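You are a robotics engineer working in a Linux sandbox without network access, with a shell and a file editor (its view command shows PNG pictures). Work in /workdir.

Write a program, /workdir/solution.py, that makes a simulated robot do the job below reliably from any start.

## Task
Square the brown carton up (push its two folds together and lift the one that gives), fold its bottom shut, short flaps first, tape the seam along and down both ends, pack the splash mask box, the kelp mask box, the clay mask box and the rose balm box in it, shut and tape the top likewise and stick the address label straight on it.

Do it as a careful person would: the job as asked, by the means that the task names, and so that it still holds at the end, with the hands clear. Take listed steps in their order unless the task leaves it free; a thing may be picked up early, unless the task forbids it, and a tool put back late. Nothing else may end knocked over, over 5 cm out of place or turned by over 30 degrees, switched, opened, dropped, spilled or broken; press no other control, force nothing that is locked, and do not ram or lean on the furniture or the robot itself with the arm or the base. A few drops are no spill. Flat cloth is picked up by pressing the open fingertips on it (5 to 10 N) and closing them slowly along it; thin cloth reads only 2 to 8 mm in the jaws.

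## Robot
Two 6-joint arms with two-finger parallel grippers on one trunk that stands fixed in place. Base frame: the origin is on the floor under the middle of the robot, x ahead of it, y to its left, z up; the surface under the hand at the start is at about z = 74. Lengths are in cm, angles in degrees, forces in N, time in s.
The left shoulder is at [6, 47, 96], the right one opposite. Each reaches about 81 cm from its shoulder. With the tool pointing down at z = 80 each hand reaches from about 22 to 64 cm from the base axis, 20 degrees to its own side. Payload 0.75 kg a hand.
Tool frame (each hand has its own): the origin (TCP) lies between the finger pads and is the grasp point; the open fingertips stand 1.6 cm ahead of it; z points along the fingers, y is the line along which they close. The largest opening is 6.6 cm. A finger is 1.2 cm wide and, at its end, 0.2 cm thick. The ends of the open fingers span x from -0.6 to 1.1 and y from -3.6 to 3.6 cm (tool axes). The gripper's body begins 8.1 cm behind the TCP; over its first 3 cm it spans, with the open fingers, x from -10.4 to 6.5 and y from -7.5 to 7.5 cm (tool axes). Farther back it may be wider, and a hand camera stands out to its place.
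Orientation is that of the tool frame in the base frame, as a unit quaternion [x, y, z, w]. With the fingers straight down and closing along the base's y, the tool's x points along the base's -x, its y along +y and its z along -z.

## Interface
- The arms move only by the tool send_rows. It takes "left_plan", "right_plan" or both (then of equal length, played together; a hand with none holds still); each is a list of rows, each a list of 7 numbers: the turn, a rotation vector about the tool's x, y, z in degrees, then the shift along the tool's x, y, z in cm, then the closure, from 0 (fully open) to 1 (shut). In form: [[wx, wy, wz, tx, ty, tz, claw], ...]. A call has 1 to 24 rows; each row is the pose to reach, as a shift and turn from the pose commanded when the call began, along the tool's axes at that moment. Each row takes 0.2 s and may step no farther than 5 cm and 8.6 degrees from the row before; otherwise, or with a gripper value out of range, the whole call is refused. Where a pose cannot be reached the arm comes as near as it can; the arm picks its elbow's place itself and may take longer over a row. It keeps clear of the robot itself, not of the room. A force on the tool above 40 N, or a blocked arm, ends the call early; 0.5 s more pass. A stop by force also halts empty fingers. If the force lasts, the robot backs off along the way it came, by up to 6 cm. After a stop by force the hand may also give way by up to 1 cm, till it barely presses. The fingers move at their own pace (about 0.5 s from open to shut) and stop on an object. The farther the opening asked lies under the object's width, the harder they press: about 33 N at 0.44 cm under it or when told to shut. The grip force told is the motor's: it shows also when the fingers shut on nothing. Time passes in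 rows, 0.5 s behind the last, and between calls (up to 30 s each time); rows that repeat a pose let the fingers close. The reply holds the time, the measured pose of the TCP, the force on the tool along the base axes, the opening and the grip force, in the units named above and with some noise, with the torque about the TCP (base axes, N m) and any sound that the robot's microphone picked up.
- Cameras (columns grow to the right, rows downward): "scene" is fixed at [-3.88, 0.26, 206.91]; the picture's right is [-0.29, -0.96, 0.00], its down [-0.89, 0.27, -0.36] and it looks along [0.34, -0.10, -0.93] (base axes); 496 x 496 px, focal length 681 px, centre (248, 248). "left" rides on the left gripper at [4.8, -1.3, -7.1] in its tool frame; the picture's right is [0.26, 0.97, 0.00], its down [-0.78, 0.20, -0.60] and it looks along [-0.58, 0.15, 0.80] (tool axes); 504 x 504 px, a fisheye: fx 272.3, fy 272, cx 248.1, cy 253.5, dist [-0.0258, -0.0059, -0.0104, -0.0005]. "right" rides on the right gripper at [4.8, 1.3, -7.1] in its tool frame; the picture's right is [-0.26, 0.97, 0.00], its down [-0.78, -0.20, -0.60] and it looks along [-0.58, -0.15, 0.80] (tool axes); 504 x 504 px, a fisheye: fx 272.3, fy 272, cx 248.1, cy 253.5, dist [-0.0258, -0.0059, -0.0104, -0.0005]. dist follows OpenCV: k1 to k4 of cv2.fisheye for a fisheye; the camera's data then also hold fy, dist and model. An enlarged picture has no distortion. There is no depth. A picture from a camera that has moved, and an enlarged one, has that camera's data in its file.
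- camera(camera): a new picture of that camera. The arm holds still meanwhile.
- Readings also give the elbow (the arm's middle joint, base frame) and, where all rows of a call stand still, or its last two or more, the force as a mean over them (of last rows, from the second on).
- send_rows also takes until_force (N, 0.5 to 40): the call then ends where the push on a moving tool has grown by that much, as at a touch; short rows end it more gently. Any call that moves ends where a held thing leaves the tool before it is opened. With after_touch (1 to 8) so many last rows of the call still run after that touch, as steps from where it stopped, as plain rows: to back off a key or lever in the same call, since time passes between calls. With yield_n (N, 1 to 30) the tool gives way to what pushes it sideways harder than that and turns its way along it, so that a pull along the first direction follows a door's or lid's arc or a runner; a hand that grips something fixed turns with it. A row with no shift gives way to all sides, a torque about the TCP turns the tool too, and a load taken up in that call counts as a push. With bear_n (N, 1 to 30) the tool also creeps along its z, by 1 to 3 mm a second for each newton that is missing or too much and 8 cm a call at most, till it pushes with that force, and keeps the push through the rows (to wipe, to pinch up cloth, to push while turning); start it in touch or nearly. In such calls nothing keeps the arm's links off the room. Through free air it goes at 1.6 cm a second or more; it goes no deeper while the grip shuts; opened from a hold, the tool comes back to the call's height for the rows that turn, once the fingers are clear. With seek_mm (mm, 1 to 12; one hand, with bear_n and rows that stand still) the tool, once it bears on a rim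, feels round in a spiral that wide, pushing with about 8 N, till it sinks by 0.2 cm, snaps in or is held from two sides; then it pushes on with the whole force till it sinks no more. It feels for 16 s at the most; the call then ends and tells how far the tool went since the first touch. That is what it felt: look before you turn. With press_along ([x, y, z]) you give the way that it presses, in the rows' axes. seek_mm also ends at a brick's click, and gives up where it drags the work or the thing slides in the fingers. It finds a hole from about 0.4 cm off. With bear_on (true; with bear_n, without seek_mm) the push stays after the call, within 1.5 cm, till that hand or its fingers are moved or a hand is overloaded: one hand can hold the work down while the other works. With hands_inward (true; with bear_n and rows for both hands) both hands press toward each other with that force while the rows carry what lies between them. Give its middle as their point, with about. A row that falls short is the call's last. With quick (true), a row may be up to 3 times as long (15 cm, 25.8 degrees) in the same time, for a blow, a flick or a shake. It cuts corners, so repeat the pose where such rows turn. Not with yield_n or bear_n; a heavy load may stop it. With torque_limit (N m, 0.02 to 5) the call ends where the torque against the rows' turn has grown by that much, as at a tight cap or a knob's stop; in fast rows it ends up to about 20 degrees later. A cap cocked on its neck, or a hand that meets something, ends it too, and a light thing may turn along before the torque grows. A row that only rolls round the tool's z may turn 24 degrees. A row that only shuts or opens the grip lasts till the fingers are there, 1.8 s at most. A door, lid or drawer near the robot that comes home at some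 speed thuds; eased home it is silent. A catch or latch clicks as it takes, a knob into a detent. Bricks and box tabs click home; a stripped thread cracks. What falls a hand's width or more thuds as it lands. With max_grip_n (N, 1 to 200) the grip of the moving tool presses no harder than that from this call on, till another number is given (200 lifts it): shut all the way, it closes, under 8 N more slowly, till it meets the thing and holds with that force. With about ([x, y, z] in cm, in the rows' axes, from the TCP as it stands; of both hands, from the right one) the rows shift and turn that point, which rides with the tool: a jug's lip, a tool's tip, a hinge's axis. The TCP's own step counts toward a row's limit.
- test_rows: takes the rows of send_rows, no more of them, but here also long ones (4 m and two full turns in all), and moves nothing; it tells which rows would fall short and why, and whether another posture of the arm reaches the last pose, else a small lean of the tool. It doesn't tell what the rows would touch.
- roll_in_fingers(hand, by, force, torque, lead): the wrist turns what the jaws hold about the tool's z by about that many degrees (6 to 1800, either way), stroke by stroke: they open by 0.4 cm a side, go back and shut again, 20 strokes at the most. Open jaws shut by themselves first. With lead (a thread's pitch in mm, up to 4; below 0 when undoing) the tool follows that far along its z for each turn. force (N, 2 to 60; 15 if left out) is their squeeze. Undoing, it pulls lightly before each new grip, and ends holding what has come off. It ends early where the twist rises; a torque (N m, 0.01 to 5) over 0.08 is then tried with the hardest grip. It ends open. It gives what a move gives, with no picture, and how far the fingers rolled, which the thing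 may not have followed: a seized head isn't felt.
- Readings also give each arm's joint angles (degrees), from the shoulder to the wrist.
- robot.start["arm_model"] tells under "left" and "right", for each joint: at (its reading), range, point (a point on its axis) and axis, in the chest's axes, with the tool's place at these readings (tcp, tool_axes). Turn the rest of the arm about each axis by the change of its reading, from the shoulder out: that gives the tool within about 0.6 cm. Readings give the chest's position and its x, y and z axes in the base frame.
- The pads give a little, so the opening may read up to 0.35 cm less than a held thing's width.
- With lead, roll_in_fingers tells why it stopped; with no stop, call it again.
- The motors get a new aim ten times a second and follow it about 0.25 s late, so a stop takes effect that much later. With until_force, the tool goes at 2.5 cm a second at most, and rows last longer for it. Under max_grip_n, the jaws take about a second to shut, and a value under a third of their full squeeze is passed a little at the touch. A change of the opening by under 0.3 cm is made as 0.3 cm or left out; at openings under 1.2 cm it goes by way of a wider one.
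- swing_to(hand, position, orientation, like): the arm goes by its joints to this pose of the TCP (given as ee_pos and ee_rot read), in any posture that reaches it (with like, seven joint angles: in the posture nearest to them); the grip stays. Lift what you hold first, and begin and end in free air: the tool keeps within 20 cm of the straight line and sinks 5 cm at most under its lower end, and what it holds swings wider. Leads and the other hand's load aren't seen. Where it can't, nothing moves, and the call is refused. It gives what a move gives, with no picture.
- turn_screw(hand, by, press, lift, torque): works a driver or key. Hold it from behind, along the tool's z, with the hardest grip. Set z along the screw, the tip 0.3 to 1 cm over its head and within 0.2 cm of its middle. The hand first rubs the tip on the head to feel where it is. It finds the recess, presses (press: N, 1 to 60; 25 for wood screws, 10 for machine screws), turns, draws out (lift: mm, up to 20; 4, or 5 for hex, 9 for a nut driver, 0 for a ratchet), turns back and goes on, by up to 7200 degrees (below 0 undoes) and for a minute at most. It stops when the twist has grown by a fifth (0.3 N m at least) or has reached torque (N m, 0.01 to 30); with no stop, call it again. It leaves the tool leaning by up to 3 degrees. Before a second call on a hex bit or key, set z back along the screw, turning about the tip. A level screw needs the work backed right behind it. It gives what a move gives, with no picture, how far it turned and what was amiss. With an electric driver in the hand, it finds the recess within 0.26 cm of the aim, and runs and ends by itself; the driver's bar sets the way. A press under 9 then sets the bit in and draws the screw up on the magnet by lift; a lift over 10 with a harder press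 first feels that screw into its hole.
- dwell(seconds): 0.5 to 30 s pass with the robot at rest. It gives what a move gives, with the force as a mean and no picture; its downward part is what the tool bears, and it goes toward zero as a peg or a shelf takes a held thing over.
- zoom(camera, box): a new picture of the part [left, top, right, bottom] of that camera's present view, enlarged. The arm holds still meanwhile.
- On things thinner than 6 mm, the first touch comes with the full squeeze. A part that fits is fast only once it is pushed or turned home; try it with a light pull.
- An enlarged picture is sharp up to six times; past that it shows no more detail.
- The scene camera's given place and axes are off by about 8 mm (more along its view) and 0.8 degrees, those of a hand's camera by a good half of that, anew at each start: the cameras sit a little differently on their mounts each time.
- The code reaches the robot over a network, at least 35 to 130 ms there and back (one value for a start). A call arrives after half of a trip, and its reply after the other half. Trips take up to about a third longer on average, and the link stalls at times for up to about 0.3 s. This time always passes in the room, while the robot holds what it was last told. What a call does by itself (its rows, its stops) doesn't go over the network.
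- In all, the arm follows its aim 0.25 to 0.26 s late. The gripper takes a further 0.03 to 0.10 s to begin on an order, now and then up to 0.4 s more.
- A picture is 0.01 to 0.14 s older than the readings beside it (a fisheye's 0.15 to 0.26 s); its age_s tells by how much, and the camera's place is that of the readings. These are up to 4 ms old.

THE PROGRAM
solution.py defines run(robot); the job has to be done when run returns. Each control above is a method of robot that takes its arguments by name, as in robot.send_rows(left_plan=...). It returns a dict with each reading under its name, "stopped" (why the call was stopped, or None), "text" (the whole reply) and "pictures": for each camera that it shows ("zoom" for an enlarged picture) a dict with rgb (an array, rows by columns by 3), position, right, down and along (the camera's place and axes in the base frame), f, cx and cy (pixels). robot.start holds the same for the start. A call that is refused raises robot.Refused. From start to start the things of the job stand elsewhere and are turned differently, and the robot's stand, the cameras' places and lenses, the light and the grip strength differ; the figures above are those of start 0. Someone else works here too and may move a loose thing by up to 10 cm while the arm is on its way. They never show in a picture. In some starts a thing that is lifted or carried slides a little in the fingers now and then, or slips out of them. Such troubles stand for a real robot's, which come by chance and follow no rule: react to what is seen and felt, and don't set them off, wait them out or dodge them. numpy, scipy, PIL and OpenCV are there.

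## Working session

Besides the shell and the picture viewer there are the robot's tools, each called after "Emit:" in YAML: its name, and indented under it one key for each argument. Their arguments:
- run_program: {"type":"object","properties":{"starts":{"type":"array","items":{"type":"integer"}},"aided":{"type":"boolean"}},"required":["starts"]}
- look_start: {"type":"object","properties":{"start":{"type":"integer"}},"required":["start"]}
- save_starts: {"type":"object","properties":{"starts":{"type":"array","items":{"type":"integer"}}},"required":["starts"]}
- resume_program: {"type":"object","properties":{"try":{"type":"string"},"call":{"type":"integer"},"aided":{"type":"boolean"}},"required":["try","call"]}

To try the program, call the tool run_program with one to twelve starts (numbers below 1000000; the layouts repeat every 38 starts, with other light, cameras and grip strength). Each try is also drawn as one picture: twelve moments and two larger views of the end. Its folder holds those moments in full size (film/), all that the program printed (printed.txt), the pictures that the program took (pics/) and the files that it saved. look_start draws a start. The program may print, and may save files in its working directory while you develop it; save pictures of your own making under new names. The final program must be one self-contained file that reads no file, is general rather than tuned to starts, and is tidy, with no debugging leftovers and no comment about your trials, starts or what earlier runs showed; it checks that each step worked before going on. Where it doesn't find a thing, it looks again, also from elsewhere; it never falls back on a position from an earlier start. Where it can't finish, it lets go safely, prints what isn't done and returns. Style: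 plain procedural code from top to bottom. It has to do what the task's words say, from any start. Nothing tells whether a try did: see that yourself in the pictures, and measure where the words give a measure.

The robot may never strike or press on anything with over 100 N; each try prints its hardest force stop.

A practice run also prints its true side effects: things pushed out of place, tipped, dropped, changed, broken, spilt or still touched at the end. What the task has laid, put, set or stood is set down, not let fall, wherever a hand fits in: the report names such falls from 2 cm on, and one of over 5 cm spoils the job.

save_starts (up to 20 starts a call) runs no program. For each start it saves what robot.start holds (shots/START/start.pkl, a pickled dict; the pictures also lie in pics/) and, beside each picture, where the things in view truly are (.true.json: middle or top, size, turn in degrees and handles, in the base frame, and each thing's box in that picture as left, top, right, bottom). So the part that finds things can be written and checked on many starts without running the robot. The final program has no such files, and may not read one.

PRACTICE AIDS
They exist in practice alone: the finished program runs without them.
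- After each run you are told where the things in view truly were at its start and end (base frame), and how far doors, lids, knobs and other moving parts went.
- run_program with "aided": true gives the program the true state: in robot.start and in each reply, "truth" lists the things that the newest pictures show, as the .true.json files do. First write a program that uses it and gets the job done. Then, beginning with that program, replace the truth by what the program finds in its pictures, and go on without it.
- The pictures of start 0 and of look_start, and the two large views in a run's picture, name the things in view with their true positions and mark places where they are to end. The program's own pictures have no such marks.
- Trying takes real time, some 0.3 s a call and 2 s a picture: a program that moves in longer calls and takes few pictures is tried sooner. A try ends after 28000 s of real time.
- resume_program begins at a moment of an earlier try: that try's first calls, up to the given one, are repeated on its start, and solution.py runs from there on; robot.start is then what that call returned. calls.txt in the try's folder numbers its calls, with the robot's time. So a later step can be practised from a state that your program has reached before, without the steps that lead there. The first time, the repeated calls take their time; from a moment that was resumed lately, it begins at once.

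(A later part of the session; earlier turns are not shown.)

View /workdir/view/m0.png

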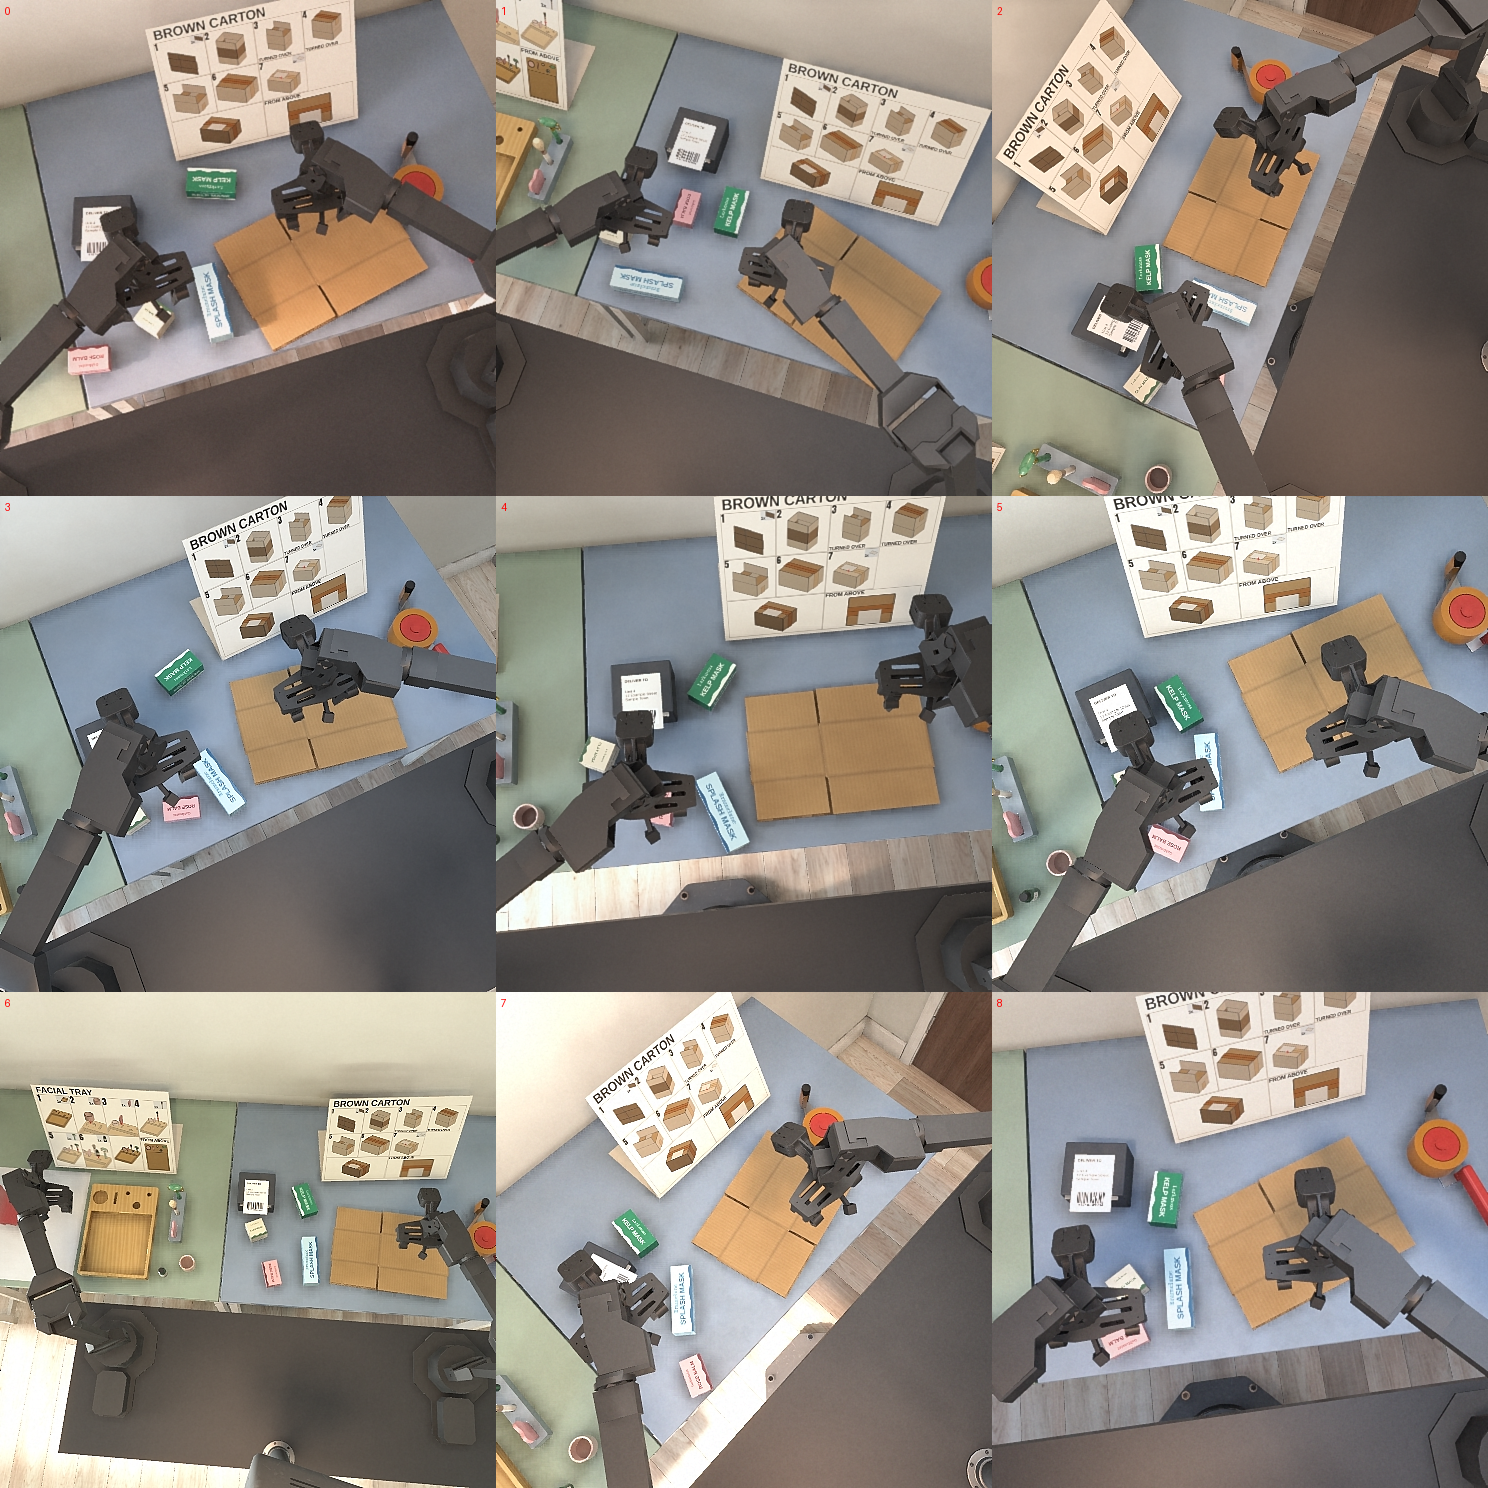

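View /workdir/view/m1.png

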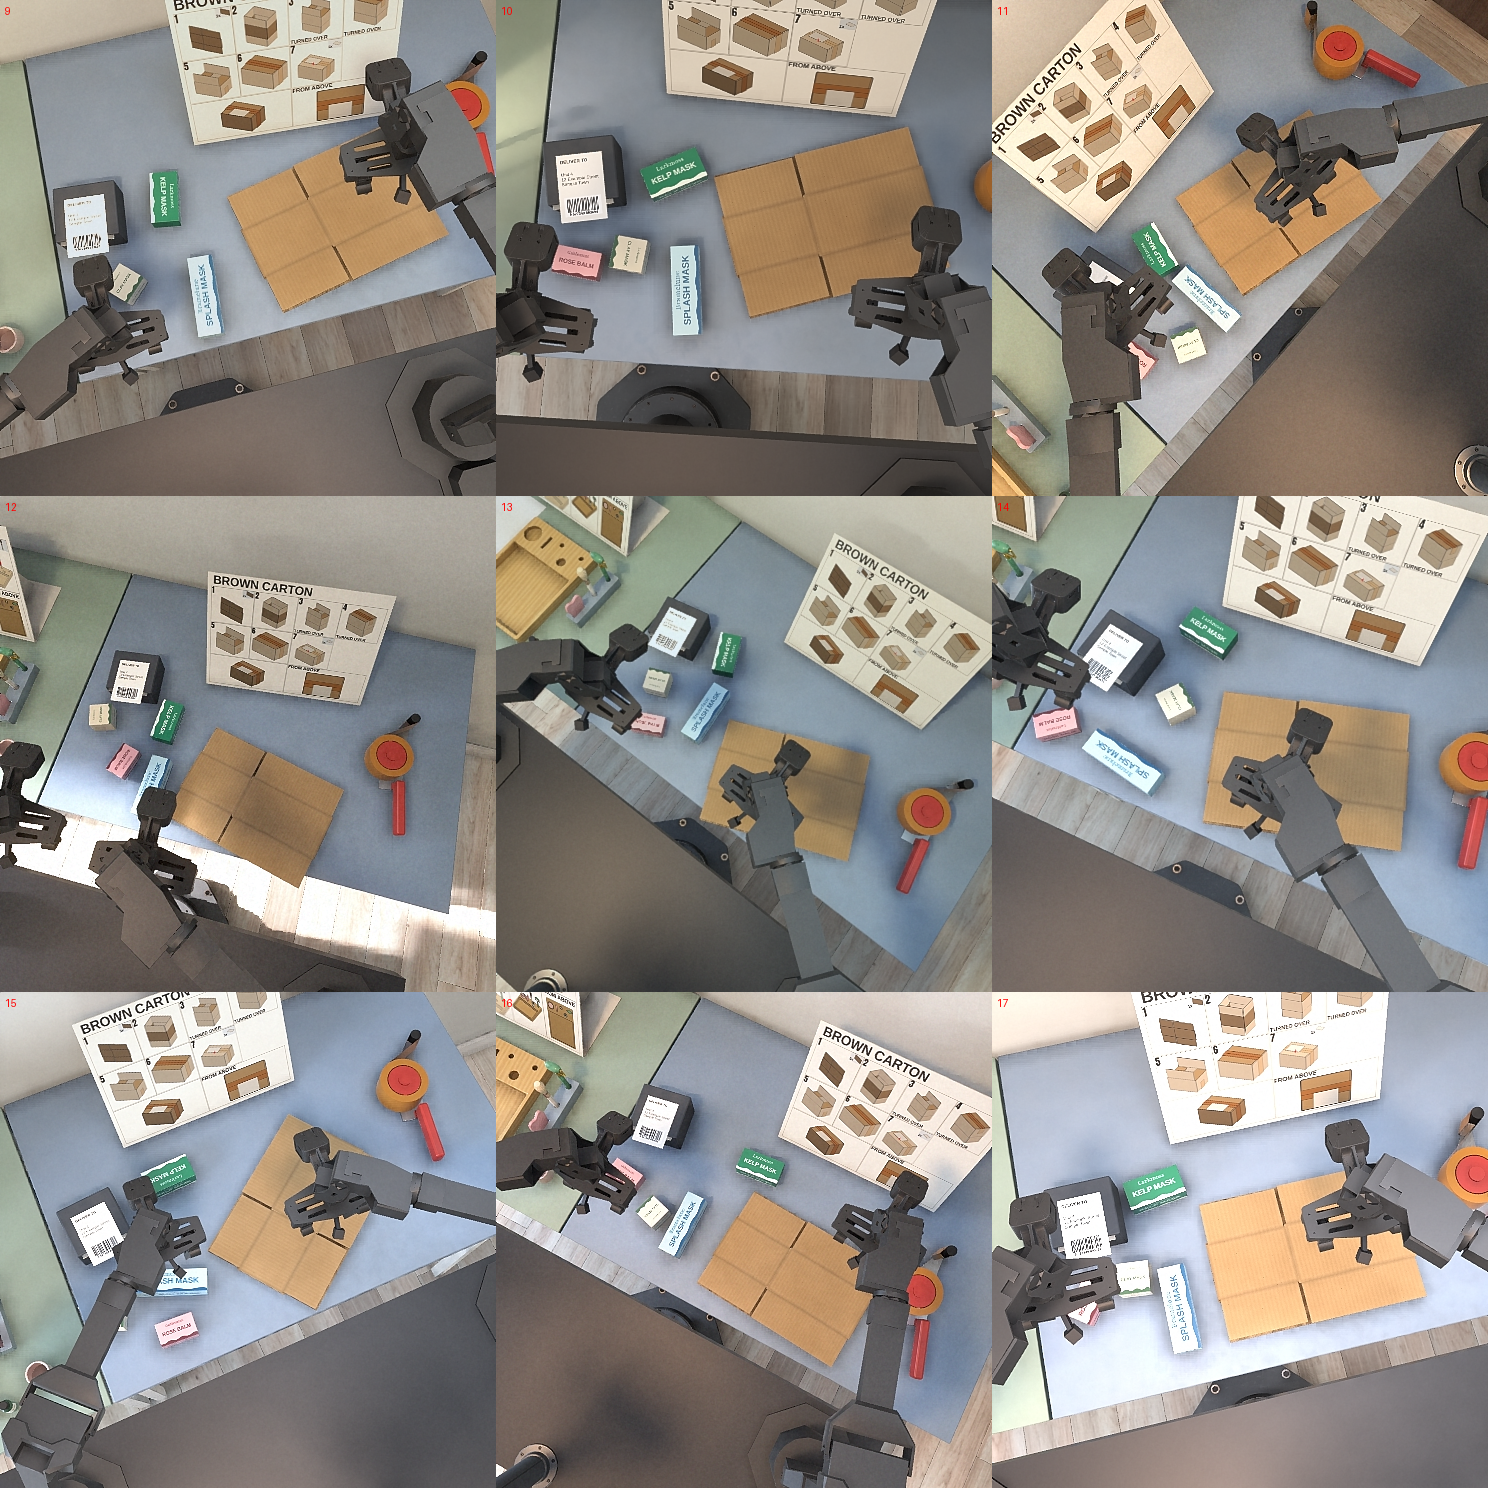

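```bash
cd /workdir && cat > solution.py <<'E'
import numpy as np
from scipy.spatial.transform import Rotation as R
def run(robot):
    print([m for m in dir(robot) if not m.startswith('_')])
    r=robot.zoom(camera='scene',box=[140,0,365,170])
    print(r['text'])
    r=robot.zoom(camera='scene',box=[150,20,260,130])
    r=robot.zoom(camera='scene',box=[250,0,360,110])
    r=robot.zoom(camera='scene',box=[170,70,280,170])
    r=robot.zoom(camera='scene',box=[250,60,360,160])
    r=robot.swing_to(hand='right',position=[45,-45,103],orientation=[0,1,0,0])
    print(r['text'])
    r=robot.camera(camera='right')
    print(r['text'])
    print(r.get('truth'))
    r=robot.swing_to(hand='left',position=[52,14,100],orientation=[0,1,0,0])
    r=robot.camera(camera='left')
    print(r.get('truth'))
    r=robot.swing_to(hand='left',position=[30,45,105],orientation=[0,1,0,0])
    r=robot.swing_to(hand='right',position=[25,-75,105],orientation=[0,1,0,0])
    r=robot.camera(camera='scene')
    print(r.get('truth'))
    r=robot.zoom(camera='scene',box=[370,120,496,270])
    r=robot.zoom(camera='scene',box=[60,180,150,270])
E
```

```text
(no output)
```

Emit:
run_program:
  starts: [0]
  aided: true

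```text
start 0: the program crashed; ended at 2 s after 8 calls; force stops 0; side effects: none; picture: runs/004_start0/film.png
truly, at the start (base frame, cm): brown carton middle [37.4, -19.7, 74.2], turned -78.0 degrees; splash mask box middle [35.0, -3.0, 76.3], turned -2.0 degrees; brown carton inside top [32.5, -20.7, 81.8], turned -78.0 degrees; kelp mask box middle [60.9, -9.9, 75.8], turned 71.0 degrees; clay mask box middle [35.3, 8.9, 76.3], turned 40.0 degrees; rose balm box middle [31.0, 23.2, 75.6], turned 79.0 degrees; address label middle [53.8, 14.7, 81.5], turned -104.0 degrees; brown carton left wall middle [36.7, -16.2, 74.8], turned to 2.0 degrees (shut 90.0, open 0.0); brown carton left bottom flap middle [27.9, -18.1, 74.8], turned to 0.0 degrees (shut 90.0, open 0.0); brown carton front bottom flap middle [28.2, -21.6, 74.2], turned to 0.0 degrees (shut 90.0, open 0.0); brown carton back wall middle [40.4, -34.4, 75.1], turned to 178.0 degrees (shut 90.0, open 0.0); brown carton left top flap middle [45.5, -14.4, 74.8], turned to 0.0 degrees (shut 90.0, open 0.0); brown carton back bottom flap middle [31.3, -36.3, 75.1], turned to 0.0 degrees (shut 90.0, open 0.0); brown carton front top flap middle [46.6, -17.8, 74.2], turned to 0.0 degrees (shut 90.0, open 0.0); brown carton back top flap middle [49.6, -32.4, 75.1], turned to 0.0 degrees (shut 90.0, open 0.0); label feeder middle [56.4, 14.1, 77.7], turned -104.0 degrees
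truly, at the end (base frame, cm): brown carton middle [37.4, -19.7, 74.2], turned -78.0 degrees; splash mask box middle [35.0, -3.0, 76.3], turned -2.0 degrees; brown carton inside top [32.5, -20.7, 81.8], turned -78.0 degrees; kelp mask box middle [60.9, -9.9, 75.8], turned 71.0 degrees; clay mask box middle [35.3, 8.9, 76.3], turned 40.0 degrees; rose balm box middle [31.0, 23.2, 75.6], turned 79.0 degrees; address label middle [53.8, 14.7, 81.5], turned -104.0 degrees; red tape gun middle [42.5, -52.3, 76.9], turned 13.0 degrees; brown carton back wall middle [40.4, -34.4, 75.1], turned to 178.0 degrees (shut 90.0, open 0.0); brown carton back top flap middle [49.6, -32.4, 75.1], turned to 0.0 degrees (shut 90.0, open 0.0); brown carton back bottom flap middle [31.3, -36.3, 75.1], turned to 0.0 degrees (shut 90.0, open 0.0); brown carton front top flap middle [46.6, -17.8, 74.2], turned to 0.0 degrees (shut 90.0, open 0.0); brown carton front bottom flap middle [28.2, -21.6, 74.2], turned to 0.0 degrees (shut 90.0, open 0.0); brown carton left wall middle [36.7, -16.2, 74.8], turned to 2.0 degrees (shut 90.0, open 0.0); brown carton left bottom flap middle [27.9, -18.1, 74.8], turned to 0.0 degrees (shut 90.0, open 0.0); label feeder middle [56.4, 14.1, 77.7], turned -104.0 degrees
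truly, parts that move: brown carton left wall turns from 90 (shut) to 0 (open) degrees: 2 at the start, 2 to 2 on the way, 2 at the end; brown carton left bottom flap turns from 90 (shut) to 0 (open) degrees: 0 at the start, 0 to 0 on the way, 0 at the end; brown carton front bottom flap turns from 90 (shut) to 0 (open) degrees: 0 at the start, 0 to 0 on the way, 0 at the end; brown carton back wall turns from 90 (shut) to 0 (open) degrees: 178 at the start, 178 to 178 on the way, 178 at the end; brown carton left top flap turns from 90 (shut) to 0 (open) degrees: 0 at the start, 0 to 0 on the way, 0 at the end; brown carton back bottom flap turns from 90 (shut) to 0 (open) degrees: 0 at the start, 0 to 0 on the way, 0 at the end; brown carton front top flap turns from 90 (shut) to 0 (open) degrees: 0 at the start, 0 to 0 on the way, 0 at the end; brown carton back top flap turns from 90 (shut) to 0 (open) degrees: 0 at the start, 0 to 0 on the way, 0 at the end
s label', 'centre': [53.8, 14.7, 81.5], 'size': [7.6, 11.4, 0.0], 'yaw': -104.0, 'tilt': 0, 'foot_top_z': [81.4, 81.6]}, {'name': 'red tape gun', 'centre': [42.5, -52.3, 76.9], 'size': [30.7, 12.5, 5.8], 'yaw': 13.0, 'tilt': 0, 'foot_top_z': [74.0, 79.8], 'handles': [[33.8, -56.1, 76.9]]}, {'name': 'brown carton back wall', 'centre': [40.4, -34.4, 75.1], 'moves': 'turns', 'axis': [-0.98, -0.2, 0.0], 'pivot': [42.7, -45.1, 74.9], 'now': 178.0, 'shut_open': [90.0, 0.0]}, {'name': 'brown carton back top flap', 'centre': [49.6, -32.4, 75.1], 'handles': [[52.5, -31.8, 75.1]], 'moves': 'turns', 'axis': [-0.2, 0.98, 0.0], 'pivot': [45.9, -33.2, 75.1], 'now': 0.0, 'shut_open': [90.0, 0.0]}, {'name': 'brown carton back bottom flap', 'centre': [31.3, -36.3, 75.1], 'handles': [[29.1, -40.4, 75.1]], 'moves': 'turns', 'axis':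 [0.2, -0.98, 0.0], 'pivot': [35.0, -35.5, 75.1], 'now': 0.0, 'shut_open': [90.0, 0.0]}, {'name': 'brown carton front top flap', 'centre': [46.6, -17.8, 74.2], 'handles': [[49.5, -17.2, 74.2]], 'moves': 'turns', 'axis': [0.2, -0.98, 0.0], 'pivot': [42.8, -18.5, 74.2], 'now': 0.0, 'shut_open': [90.0, 0.0]}, {'name': 'brown carton front bottom flap', 'centre': [28.2, -21.6, 74.2], 'handles': [[24.6, -18.7, 74.2]], 'moves': 'turns', 'axis': [-0.2, 0.98, 0.0], 'pivot': [31.9, -20.8, 74.2], 'now': 0.0, 'shut_open': [90.0, 0.0]}, {'name': 'brown carton left wall', 'centre': [36.7, -16.2, 74.8], 'moves': 'turns', 'axis': [-0.98, -0.2, 0.0], 'pivot': [38.2, -23.6, 74.9], 'now': 2.0, 'shut_open': [90.0, 0.0]}, {'name': 'brown carton left bottom flap', 'centre': [27.9, -18.1, 74.8], 'handles': [[25.4, -21.0, 74.9]], 'moves': 'turns', 'axis': [0.2, -0.98, 0.03], 'pivot': [31.6, -17.3, 74.8], 'now': 0.0, 'shut_open': [90.0, 0.0]}, {'name': 'label feeder', 'centre': [56.4, 14.1, 77.7], 'size': [12.0, 11.8, 7.5], 'yaw': -104.0, 'tilt': 0, 'foot_top_z': [74.0, 81.5]}]
Traceback (most recent call last):
  File "solution.py", line 16, in run
    r=robot.swing_to(hand='left',position=[52,14,100],orientation=[0,1,0,0])
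Refused: it found no way there; nothing moved
```

```bash
cd /workdir && ls -R runs/004_start0 | head -60; cat runs/004_start0/calls.txt | cut -c1-300; cut -c1-600 runs/004_start0/printed.txt | head -70
```

```text
runs/004_start0:
calls.txt
film
film.png
pics
printed.txt
solution.py

runs/004_start0/film:
00_0s.png
01_0s.png
02_0s.png
03_0s.png
04_0s.png
05_0s.png
06_2s.png
07_2s.png
08_2s.png
09_2s.png
10_2s.png
11_2s.png

runs/004_start0/pics:
000_left.json
000_left.png
000_right.json
000_right.png
000_scene.json
000_scene.png
001_zoom.json
001_zoom.png
002_zoom.json
002_zoom.png
003_zoom.json
003_zoom.png
004_zoom.json
004_zoom.png
005_zoom.json
005_zoom.png
007_right.json
007_right.png
1 0.1 s zoom
2 0.2 s zoom
3 0.3 s zoom
4 0.5 s zoom
5 0.6 s zoom
6 2.2 s swing_to
7 2.3 s camera
['Refused', 'start']
2.20 times; it has an f, cx and cy of its own
t: 2.2
left_ee_pos: [28.15, 6.67, 106.47]
left_ee_rot: [0.002, 1.0, 0.011, -0.005]
left_contact_force: [0.0, 1.0, -0.8]
left_torque: [-0.04, 0.01, 0.01]
left_width: 6.6
left_finger_force: 0.2
left_joint angles: [61.2, 22.3, 0.0, 58.2, 0.0, 100.9, 61.0]
left_elbow: [14.11, 32.2, 121.49]
right_ee_pos: [44.96, -44.85, 102.7]
right_ee_rot: [0.0, 1.0, 0.0, -0.006]
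right_contact_force: [-0.8, -0.2, 1.1]
right_torque: [0.0, 0.04, -0.02]
right_width: 6.6
right_finger_force: 0.1
right_joint angles: [3.1, 6.6, 0.0, 88.1, 0.0, 86.1, 3.1]
right_elbow: [15.41, -46.48, 125.11]
chest position: [-0.01, 0.02, 96.0]
chest axes: [[1.0, 0.0, 0.0], [0.0, 1.0, 0.0], [0.0, 0.0, 1.0]]
taken
[{'name': 'brown carton', 'centre': [37.4, -19.7, 74.2], 'size': [22.0, 11.1, 0.4], 'yaw': -78.0, 'tilt': 0, 'foot_top_z': [74.0, 74.3]}, {'name': 'splash mask box', 'centre': [35.0, -3.0, 76.3], 'size': [15.0, 4.7, 4.7], 'yaw': -2.0, 'tilt': 0, 'foot_top_z': [74.0, 78.7]}, {'name': 'brown carton inside', 'top': [32.5, -20.7, 81.8], 'size': [20.8, 13.8], 'yaw': -78.0}, {'name': 'kelp mask box', 'centre': [60.9, -9.9, 75.8], 'size': [10.5, 5.5, 3.6], 'yaw': 71.0, 'tilt': 0, 'foot_top_z': [74.0, 77.6]}, {'name': 'clay mask box', 'centre': [35.3, 8.9, 76.3], 'size': [5.6, 5.6, 4.6], 'yaw': 40.0, 
Traceback (most recent call last):
  File "solution.py", line 16, in run
    r=robot.swing_to(hand='left',position=[52,14,100],orientation=[0,1,0,0])
Refused: it found no way there; nothing moved
```

View /workdir/runs/004_start0/film.png

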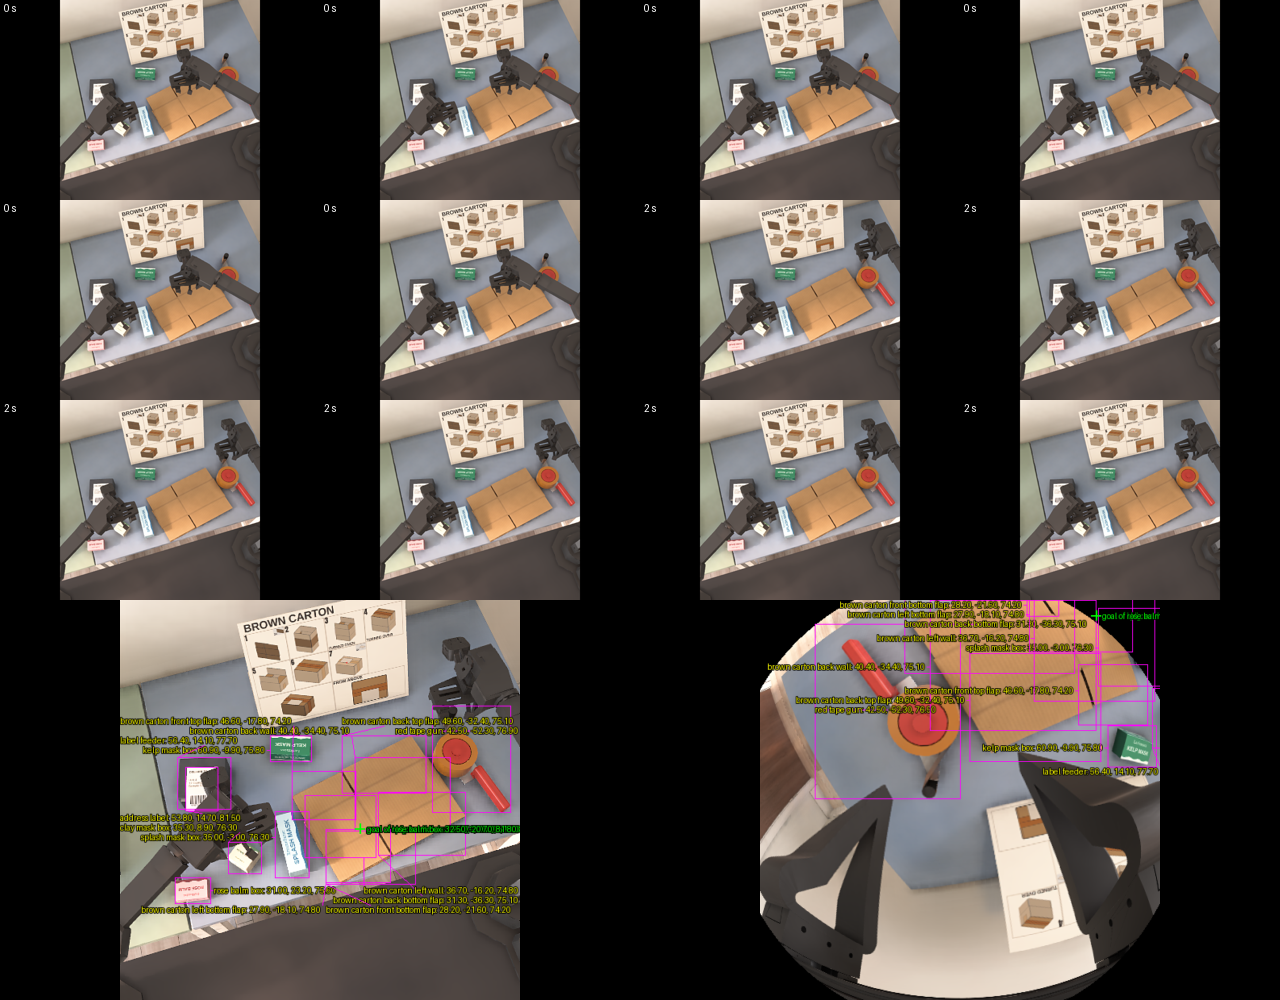

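```bash
cd /workdir && cat > dev/mont.py <<'E'
import sys
from PIL import Image,ImageDraw
out=sys.argv[1]; cols=int(sys.argv[2]); fs=sys.argv[3:]
ims=[Image.open(f).convert('RGB') for f in fs]
w=max(i.width for i in ims);h=max(i.height for i in ims)
W=Image.new('RGB',(w*cols,h*((len(ims)+cols-1)//cols)))
for k,(i,f) in enumerate(zip(ims,fs)):
    d=ImageDraw.Draw(i); d.rectangle([0,0,110,14],fill=(0,0,0)); d.text((3,2),f.split('/')[-1],fill=(255,255,0))
    W.paste(i,((k%cols)*w,(k//cols)*h))
W.save(out); print(W.size)
E
python3 dev/mont.py view/a.png 3 runs/004_start0/pics/00[1-5]_zoom.png runs/004_start0/pics/007_right.png; cat runs/004_start0/pics/002_zoom.json
```

```text
(1512, 1008)
{"position": [-3.88, 0.26, 206.91], "right": [-0.2866, -0.9581, 0.0], "down": [-0.8945, 0.2676, -0.358], "along": [0.343, -0.1026, -0.9337], "f": 3072.4, "cx": 441.9, "cy": 1028.1, "age_s": 0.069}
```

View /workdir/view/a.png

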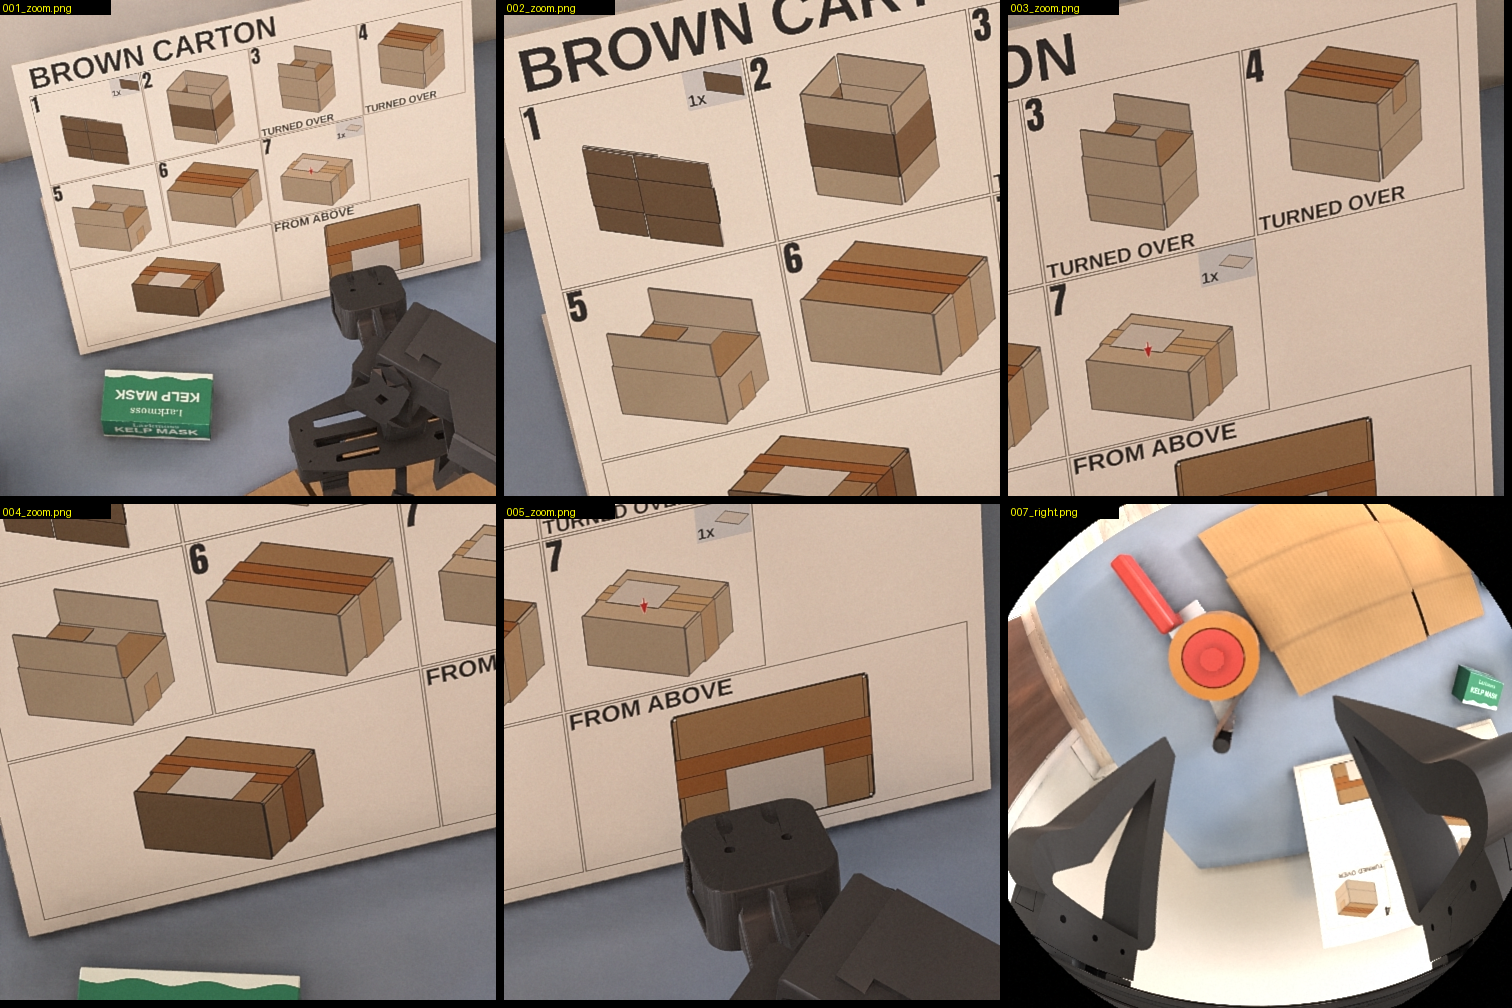

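```bash
cd /workdir && cat > dev/kin.py <<'E'
import pickle,numpy as np
from scipy.spatial.transform import Rotation as R
np.set_printoptions(precision=3,suppress=True,linewidth=160)
for s in (0,1,6,12):
  st=pickle.load(open(f'shots/{s}/start.pkl','rb'))
  print(s,st['chest position'])
  for h in ('left','right'):
    m=st['arm_model'][h]
    # bring to zero angles
    P=np.array(m['point'],float);A=np.array(m['axis'],float);q=np.array(m['at'])
    tcp=np.array(m['tcp']);T=np.array(m['tool_axes']).T
    for j in range(7):
        if np.linalg.norm(A[j])<.5: continue
        M=R.from_rotvec(A[j]/np.linalg.norm(A[j])*np.radians(-q[j])).as_matrix()
        P[j+1:]=(P[j+1:]-P[j])@M.T+P[j];A[j+1:]=A[j+1:]@M.T
        tcp=M@(tcp-P[j])+P[j];T=M@T
    if s==0: print(h);print(np.c_[P,A])
    print(tcp,T.ravel())
E
python3 dev/kin.py
python3 - <<'E'
import pickle,numpy as np,json
np.set_printoptions(precision=1,suppress=True,linewidth=160)
for s in range(38):
    st=pickle.load(open(f'/workdir/shots/{s}/start.pkl','rb'))
    c=st['pictures']['scene']
    T={}
    for cam in ('scene','left','right'):
        for t in json.load(open(f'/workdir/shots/{s}/pics/000_{cam}.true.json'))['things']: T[t['name']]=t
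    print(s,c['position'],c['f'],np.array(st['left_ee_pos']),np.array(st['right_ee_pos']),T.get('brown carton left wall',{}).get('now'),T.get('brown carton',{}).get('size'),T.get('red tape gun',{}).get('centre'))
E
```

```text
0 [-0.01, 0.02, 96.0]
left
[[ 6.    47.    -4.81   0.     0.    -1.   ]
 [ 6.    47.     0.    -0.     1.     0.   ]
 [ 6.    47.     0.     0.     0.     0.   ]
 [11.952 47.004 30.001 -0.     1.    -0.   ]
 [11.96  46.996 50.002 -0.     0.    -1.   ]
 [11.958 46.994 59.998 -0.     1.     0.   ]
 [11.958 47.    70.471 -0.     0.    -1.   ]]
[11.955 46.992 79.974] [ 1.     0.001 -0.001 -0.001  1.    -0.     0.001  0.     1.   ]
right
[[  6.    -47.     -4.8     0.      0.      1.   ]
 [  6.    -47.     -0.      0.      1.      0.   ]
 [  6.    -47.     -0.      0.      0.      0.   ]
 [ 11.953 -46.995  29.997   0.      1.      0.   ]
 [ 11.943 -47.002  49.996  -0.     -0.      1.   ]
 [ 11.943 -47.003  59.992   0.      1.     -0.   ]
 [ 11.935 -47.001  70.474  -0.     -0.      1.   ]]
[ 11.926 -46.998  79.966] [ 1.    -0.001 -0.001  0.001  1.    -0.     0.001 -0.     1.   ]
1 [-0.01, 0.01, 96.0]
[11.942 47.006 79.984] [ 1.     0.001 -0.001 -0.001  1.     0.     0.001 -0.     1.   ]
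[ 11.932 -46.995  79.977] [ 1.    -0.001 -0.001  0.001  1.     0.     0.001  0.     1.   ]
6 [0.01, 0.01, 96.0]
[11.949 47.    79.984] [ 1.     0.001 -0.001 -0.001  1.     0.     0.001 -0.     1.   ]
[ 11.951 -47.001  79.98 ] [ 1.    -0.001 -0.001  0.001  1.    -0.     0.001  0.     1.   ]
12 [0.01, 0.02, 96.0]
[11.932 47.004 79.974] [ 1.     0.001 -0.001 -0.001  1.     0.     0.001 -0.     1.   ]
[ 11.94  -47.001  79.98 ] [ 1.    -0.001 -0.001  0.001  1.     0.     0.001 -0.     1.   ]
0 [ -3.9   0.3 206.9] 681.4 [ 28.1   6.7 106.5] [ 35.2 -22.5 105. ] 2.0 [22.0, 11.1, 0.4] None
1 [  5.   -9.1 209.3] 628.7 [ 36.4  20.7 101.8] [ 34.2  -8.5 102.6] 2.0 [22.0, 11.1, 0.4] None
2 [ 24.4  26.5 174.1] 458.1 [35.5 21.9 99.3] [ 33.2 -11.9  99. ] 2.0 [22.0, 11.1, 0.4] None
3 [ 11.4  11.6 176.2] 457.6 [ 30.5  17.9 107.2] [ 33.4 -11.2 101.1] 2.0 [22.0, 11.1, 0.4] None
4 [ 22.8  -8.2 177.1] 517.3 [34.9  5.1 99. ] [ 46.1 -36.8 102.2] 2.0 [22.0, 11.1, 0.4] None
5 [ 26.3   2.6 177.7] 509.8 [ 33.7  10.6 102. ] [ 31.  -17.  105.8] 2.0 [22.0, 11.1, 0.4] None
6 [ -0.8   7.6 224.6] 480.0 [ 38.5  63.2 106. ] [ 37.1 -32.8 101.4] 2.0 None None
7 [ 21.   21.3 173.9] 442.7 [ 41.6  27.1 102.1] [ 33.7 -10.6 103.4] 2.0 [22.0, 11.1, 0.4] None
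8 [ 25.9  -6.6 173.1] 510.3 [33.5 11.3 98.9] [ 36.8 -19.6 100.7] 2.0 [22.0, 11.1, 0.4] None
9 [ 20.  -16.5 174.5] 520.9 [28.8  0.9 94.6] [ 40.9 -41.6 106.5] 2.0 [22.0, 11.1, 0.4] None
10 [ 36.4 -16.  173.7] 569.9 [ 34.2   8.4 100.2] [ 38.4 -36.1 101.8] 2.0 [22.0, 11.1, 0.4] None
11 [ 22.9  12.7 170.8] 464.2 [ 36.7  20.  102. ] [ 33.5 -10.9  97.5] 2.0 [22.0, 11.1, 0.4] None
12 [ 28.9 -23.8 175.3] 408.0 [ 26.8  10.8 107. ] [ 26.9 -10.6 106. ] 2.0 None None
13 [ 26.3 -14.2 176.7] 426.1 [ 30.7  17.6 107.6] [ 33.2 -11.9  98. ] 2.0 [22.0, 11.1, 0.4] None
14 [ 22.   -9.4 173.3] 529.5 [ 34.5  23.7 104.9] [ 33.6 -10.6  97.2] 2.0 [22.0, 11.1, 0.4] None
15 [  7.2  13.9 208.9] 656.7 [39. 15. 97.] [ 32.9 -12.8 103.7] 2.0 [22.0, 11.1, 0.4] None
16 [ 26.9 -23.9 180.3] 448.1 [34.   9.3 99.2] [ 47.2 -36.9  99.6] 2.0 [22.0, 11.1, 0.4] [45.6, -57.2, 76.9]
17 [ 23.1   1.4 175.9] 558.4 [ 36.3  20.6 102. ] [ 37.9 -17.4  99.7] 2.0 [22.0, 11.1, 0.4] None
18 [ 25.8  -4.7 175. ] 538.1 [ 33.7  10.5 100.8] [ 31.1 -16.8 106.1] 2.0 [22.0, 11.1, 0.4] None
19 [ 24.    0.2 180.2] 488.8 [42.7 27.8 98.2] [ 27.5  -8.6 106.3] 2.0 [22.0, 11.1, 0.4] None
20 [ 28.   34.1 191.7] 655.3 [34.5 69.2 99.5] [ 39.6 -21.4  97.8] 2.0 [22.0, 11.1, 0.4] None
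21 [ 25.6  17.1 173.8] 416.7 [33.7 10.7 97.3] [ 36.  -21.1 101.2] 2.0 None None
22 [ 31.9 -16.7 175.9] 511.5 [33.  12.8 99.4] [ 43.1 -24.3  97.2] 2.0 None None
23 [ 30.6 -20.3 175.3] 472.0 [ 32.2  14.6 101.3] [ 33.5 -10.8 103. ] 2.0 [22.0, 11.1, 0.4] None
24 [ 29.9  -2.3 176.8] 416.1 [39.2 30.5 98. ] [34.2 -8.3 98.5] 2.0 [22.0, 11.1, 0.4] None
25 [ 22.8  28.7 192.3] 587.4 [ 33.6  70.5 102.7] [ 37.5 -18.4  97.4] 2.0 [22.0, 11.1, 0.4] None
26 [ 12.6  16.3 170.9] 437.8 [ 33.   13.  103.5] [ 31.1 -16.8 104.2] 2.0 [22.0, 11.1, 0.4] None
27 [ 31.1 -19.4 173.3] 408.0 [ 35.6  22.  105.6] [ 32.4 -13.9  99.2] 2.0 None None
28 [ 17.7 -14.9 172.3] 551.8 [ 33.4  11.7 105.2] [ 36.5 -20.2 103. ] 2.0 [22.0, 11.1, 0.4] None
29 [  4.2  -0.4 191.1] 383.0 [40.1 58.7 93.6] [ 32.7 -35.2 105.3] 2.0 None None
30 [ 12.2  10.7 207. ] 681.4 [33.5 11.2 99. ] [ 34.4 -23.8 104.9] 2.0 [22.0, 11.1, 0.4] None
31 [ 29.8  14.1 173. ] 452.8 [ 32.6  13.6 104.9] [ 28.   -7.  103.2] 2.0 [22.0, 11.1, 0.4] None
32 [  3.2  11.3 208.3] 681.4 [ 33.2  12.3 101.3] [ 33.2 -12.   98.5] 2.0 [22.0, 11.1, 0.4] None
33 [ 35.2  27.6 176.5] 496.7 [ 36.4  20.7 104.7] [34.6 -6.7 99.2] 2.0 [22.0, 11.1, 0.4] None
34 [ 27.7  -7.4 174.6] 476.9 [ 28.2   6.4 104. ] [ 37.6 -25.9  97.8] 2.0 None None
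35 [ 25.2 -25.3 173. ] 426.2 [ 33.5  10.9 100.4] [ 47.2 -34.4  98. ] 2.0 [22.0, 11.1, 0.4] None
36 [ 16.1 -46.8 207.5] 578.1 [33.9  9.9 97.6] [ 35.8 -21.6 106.6] 2.0 None None
37 [ 29.6  -0.8 173.4] 462.4 [ 35.1   3.8 101.4] [ 37.5 -31.4 106.4] 2.0 [22.0, 11.1, 0.4] None
```

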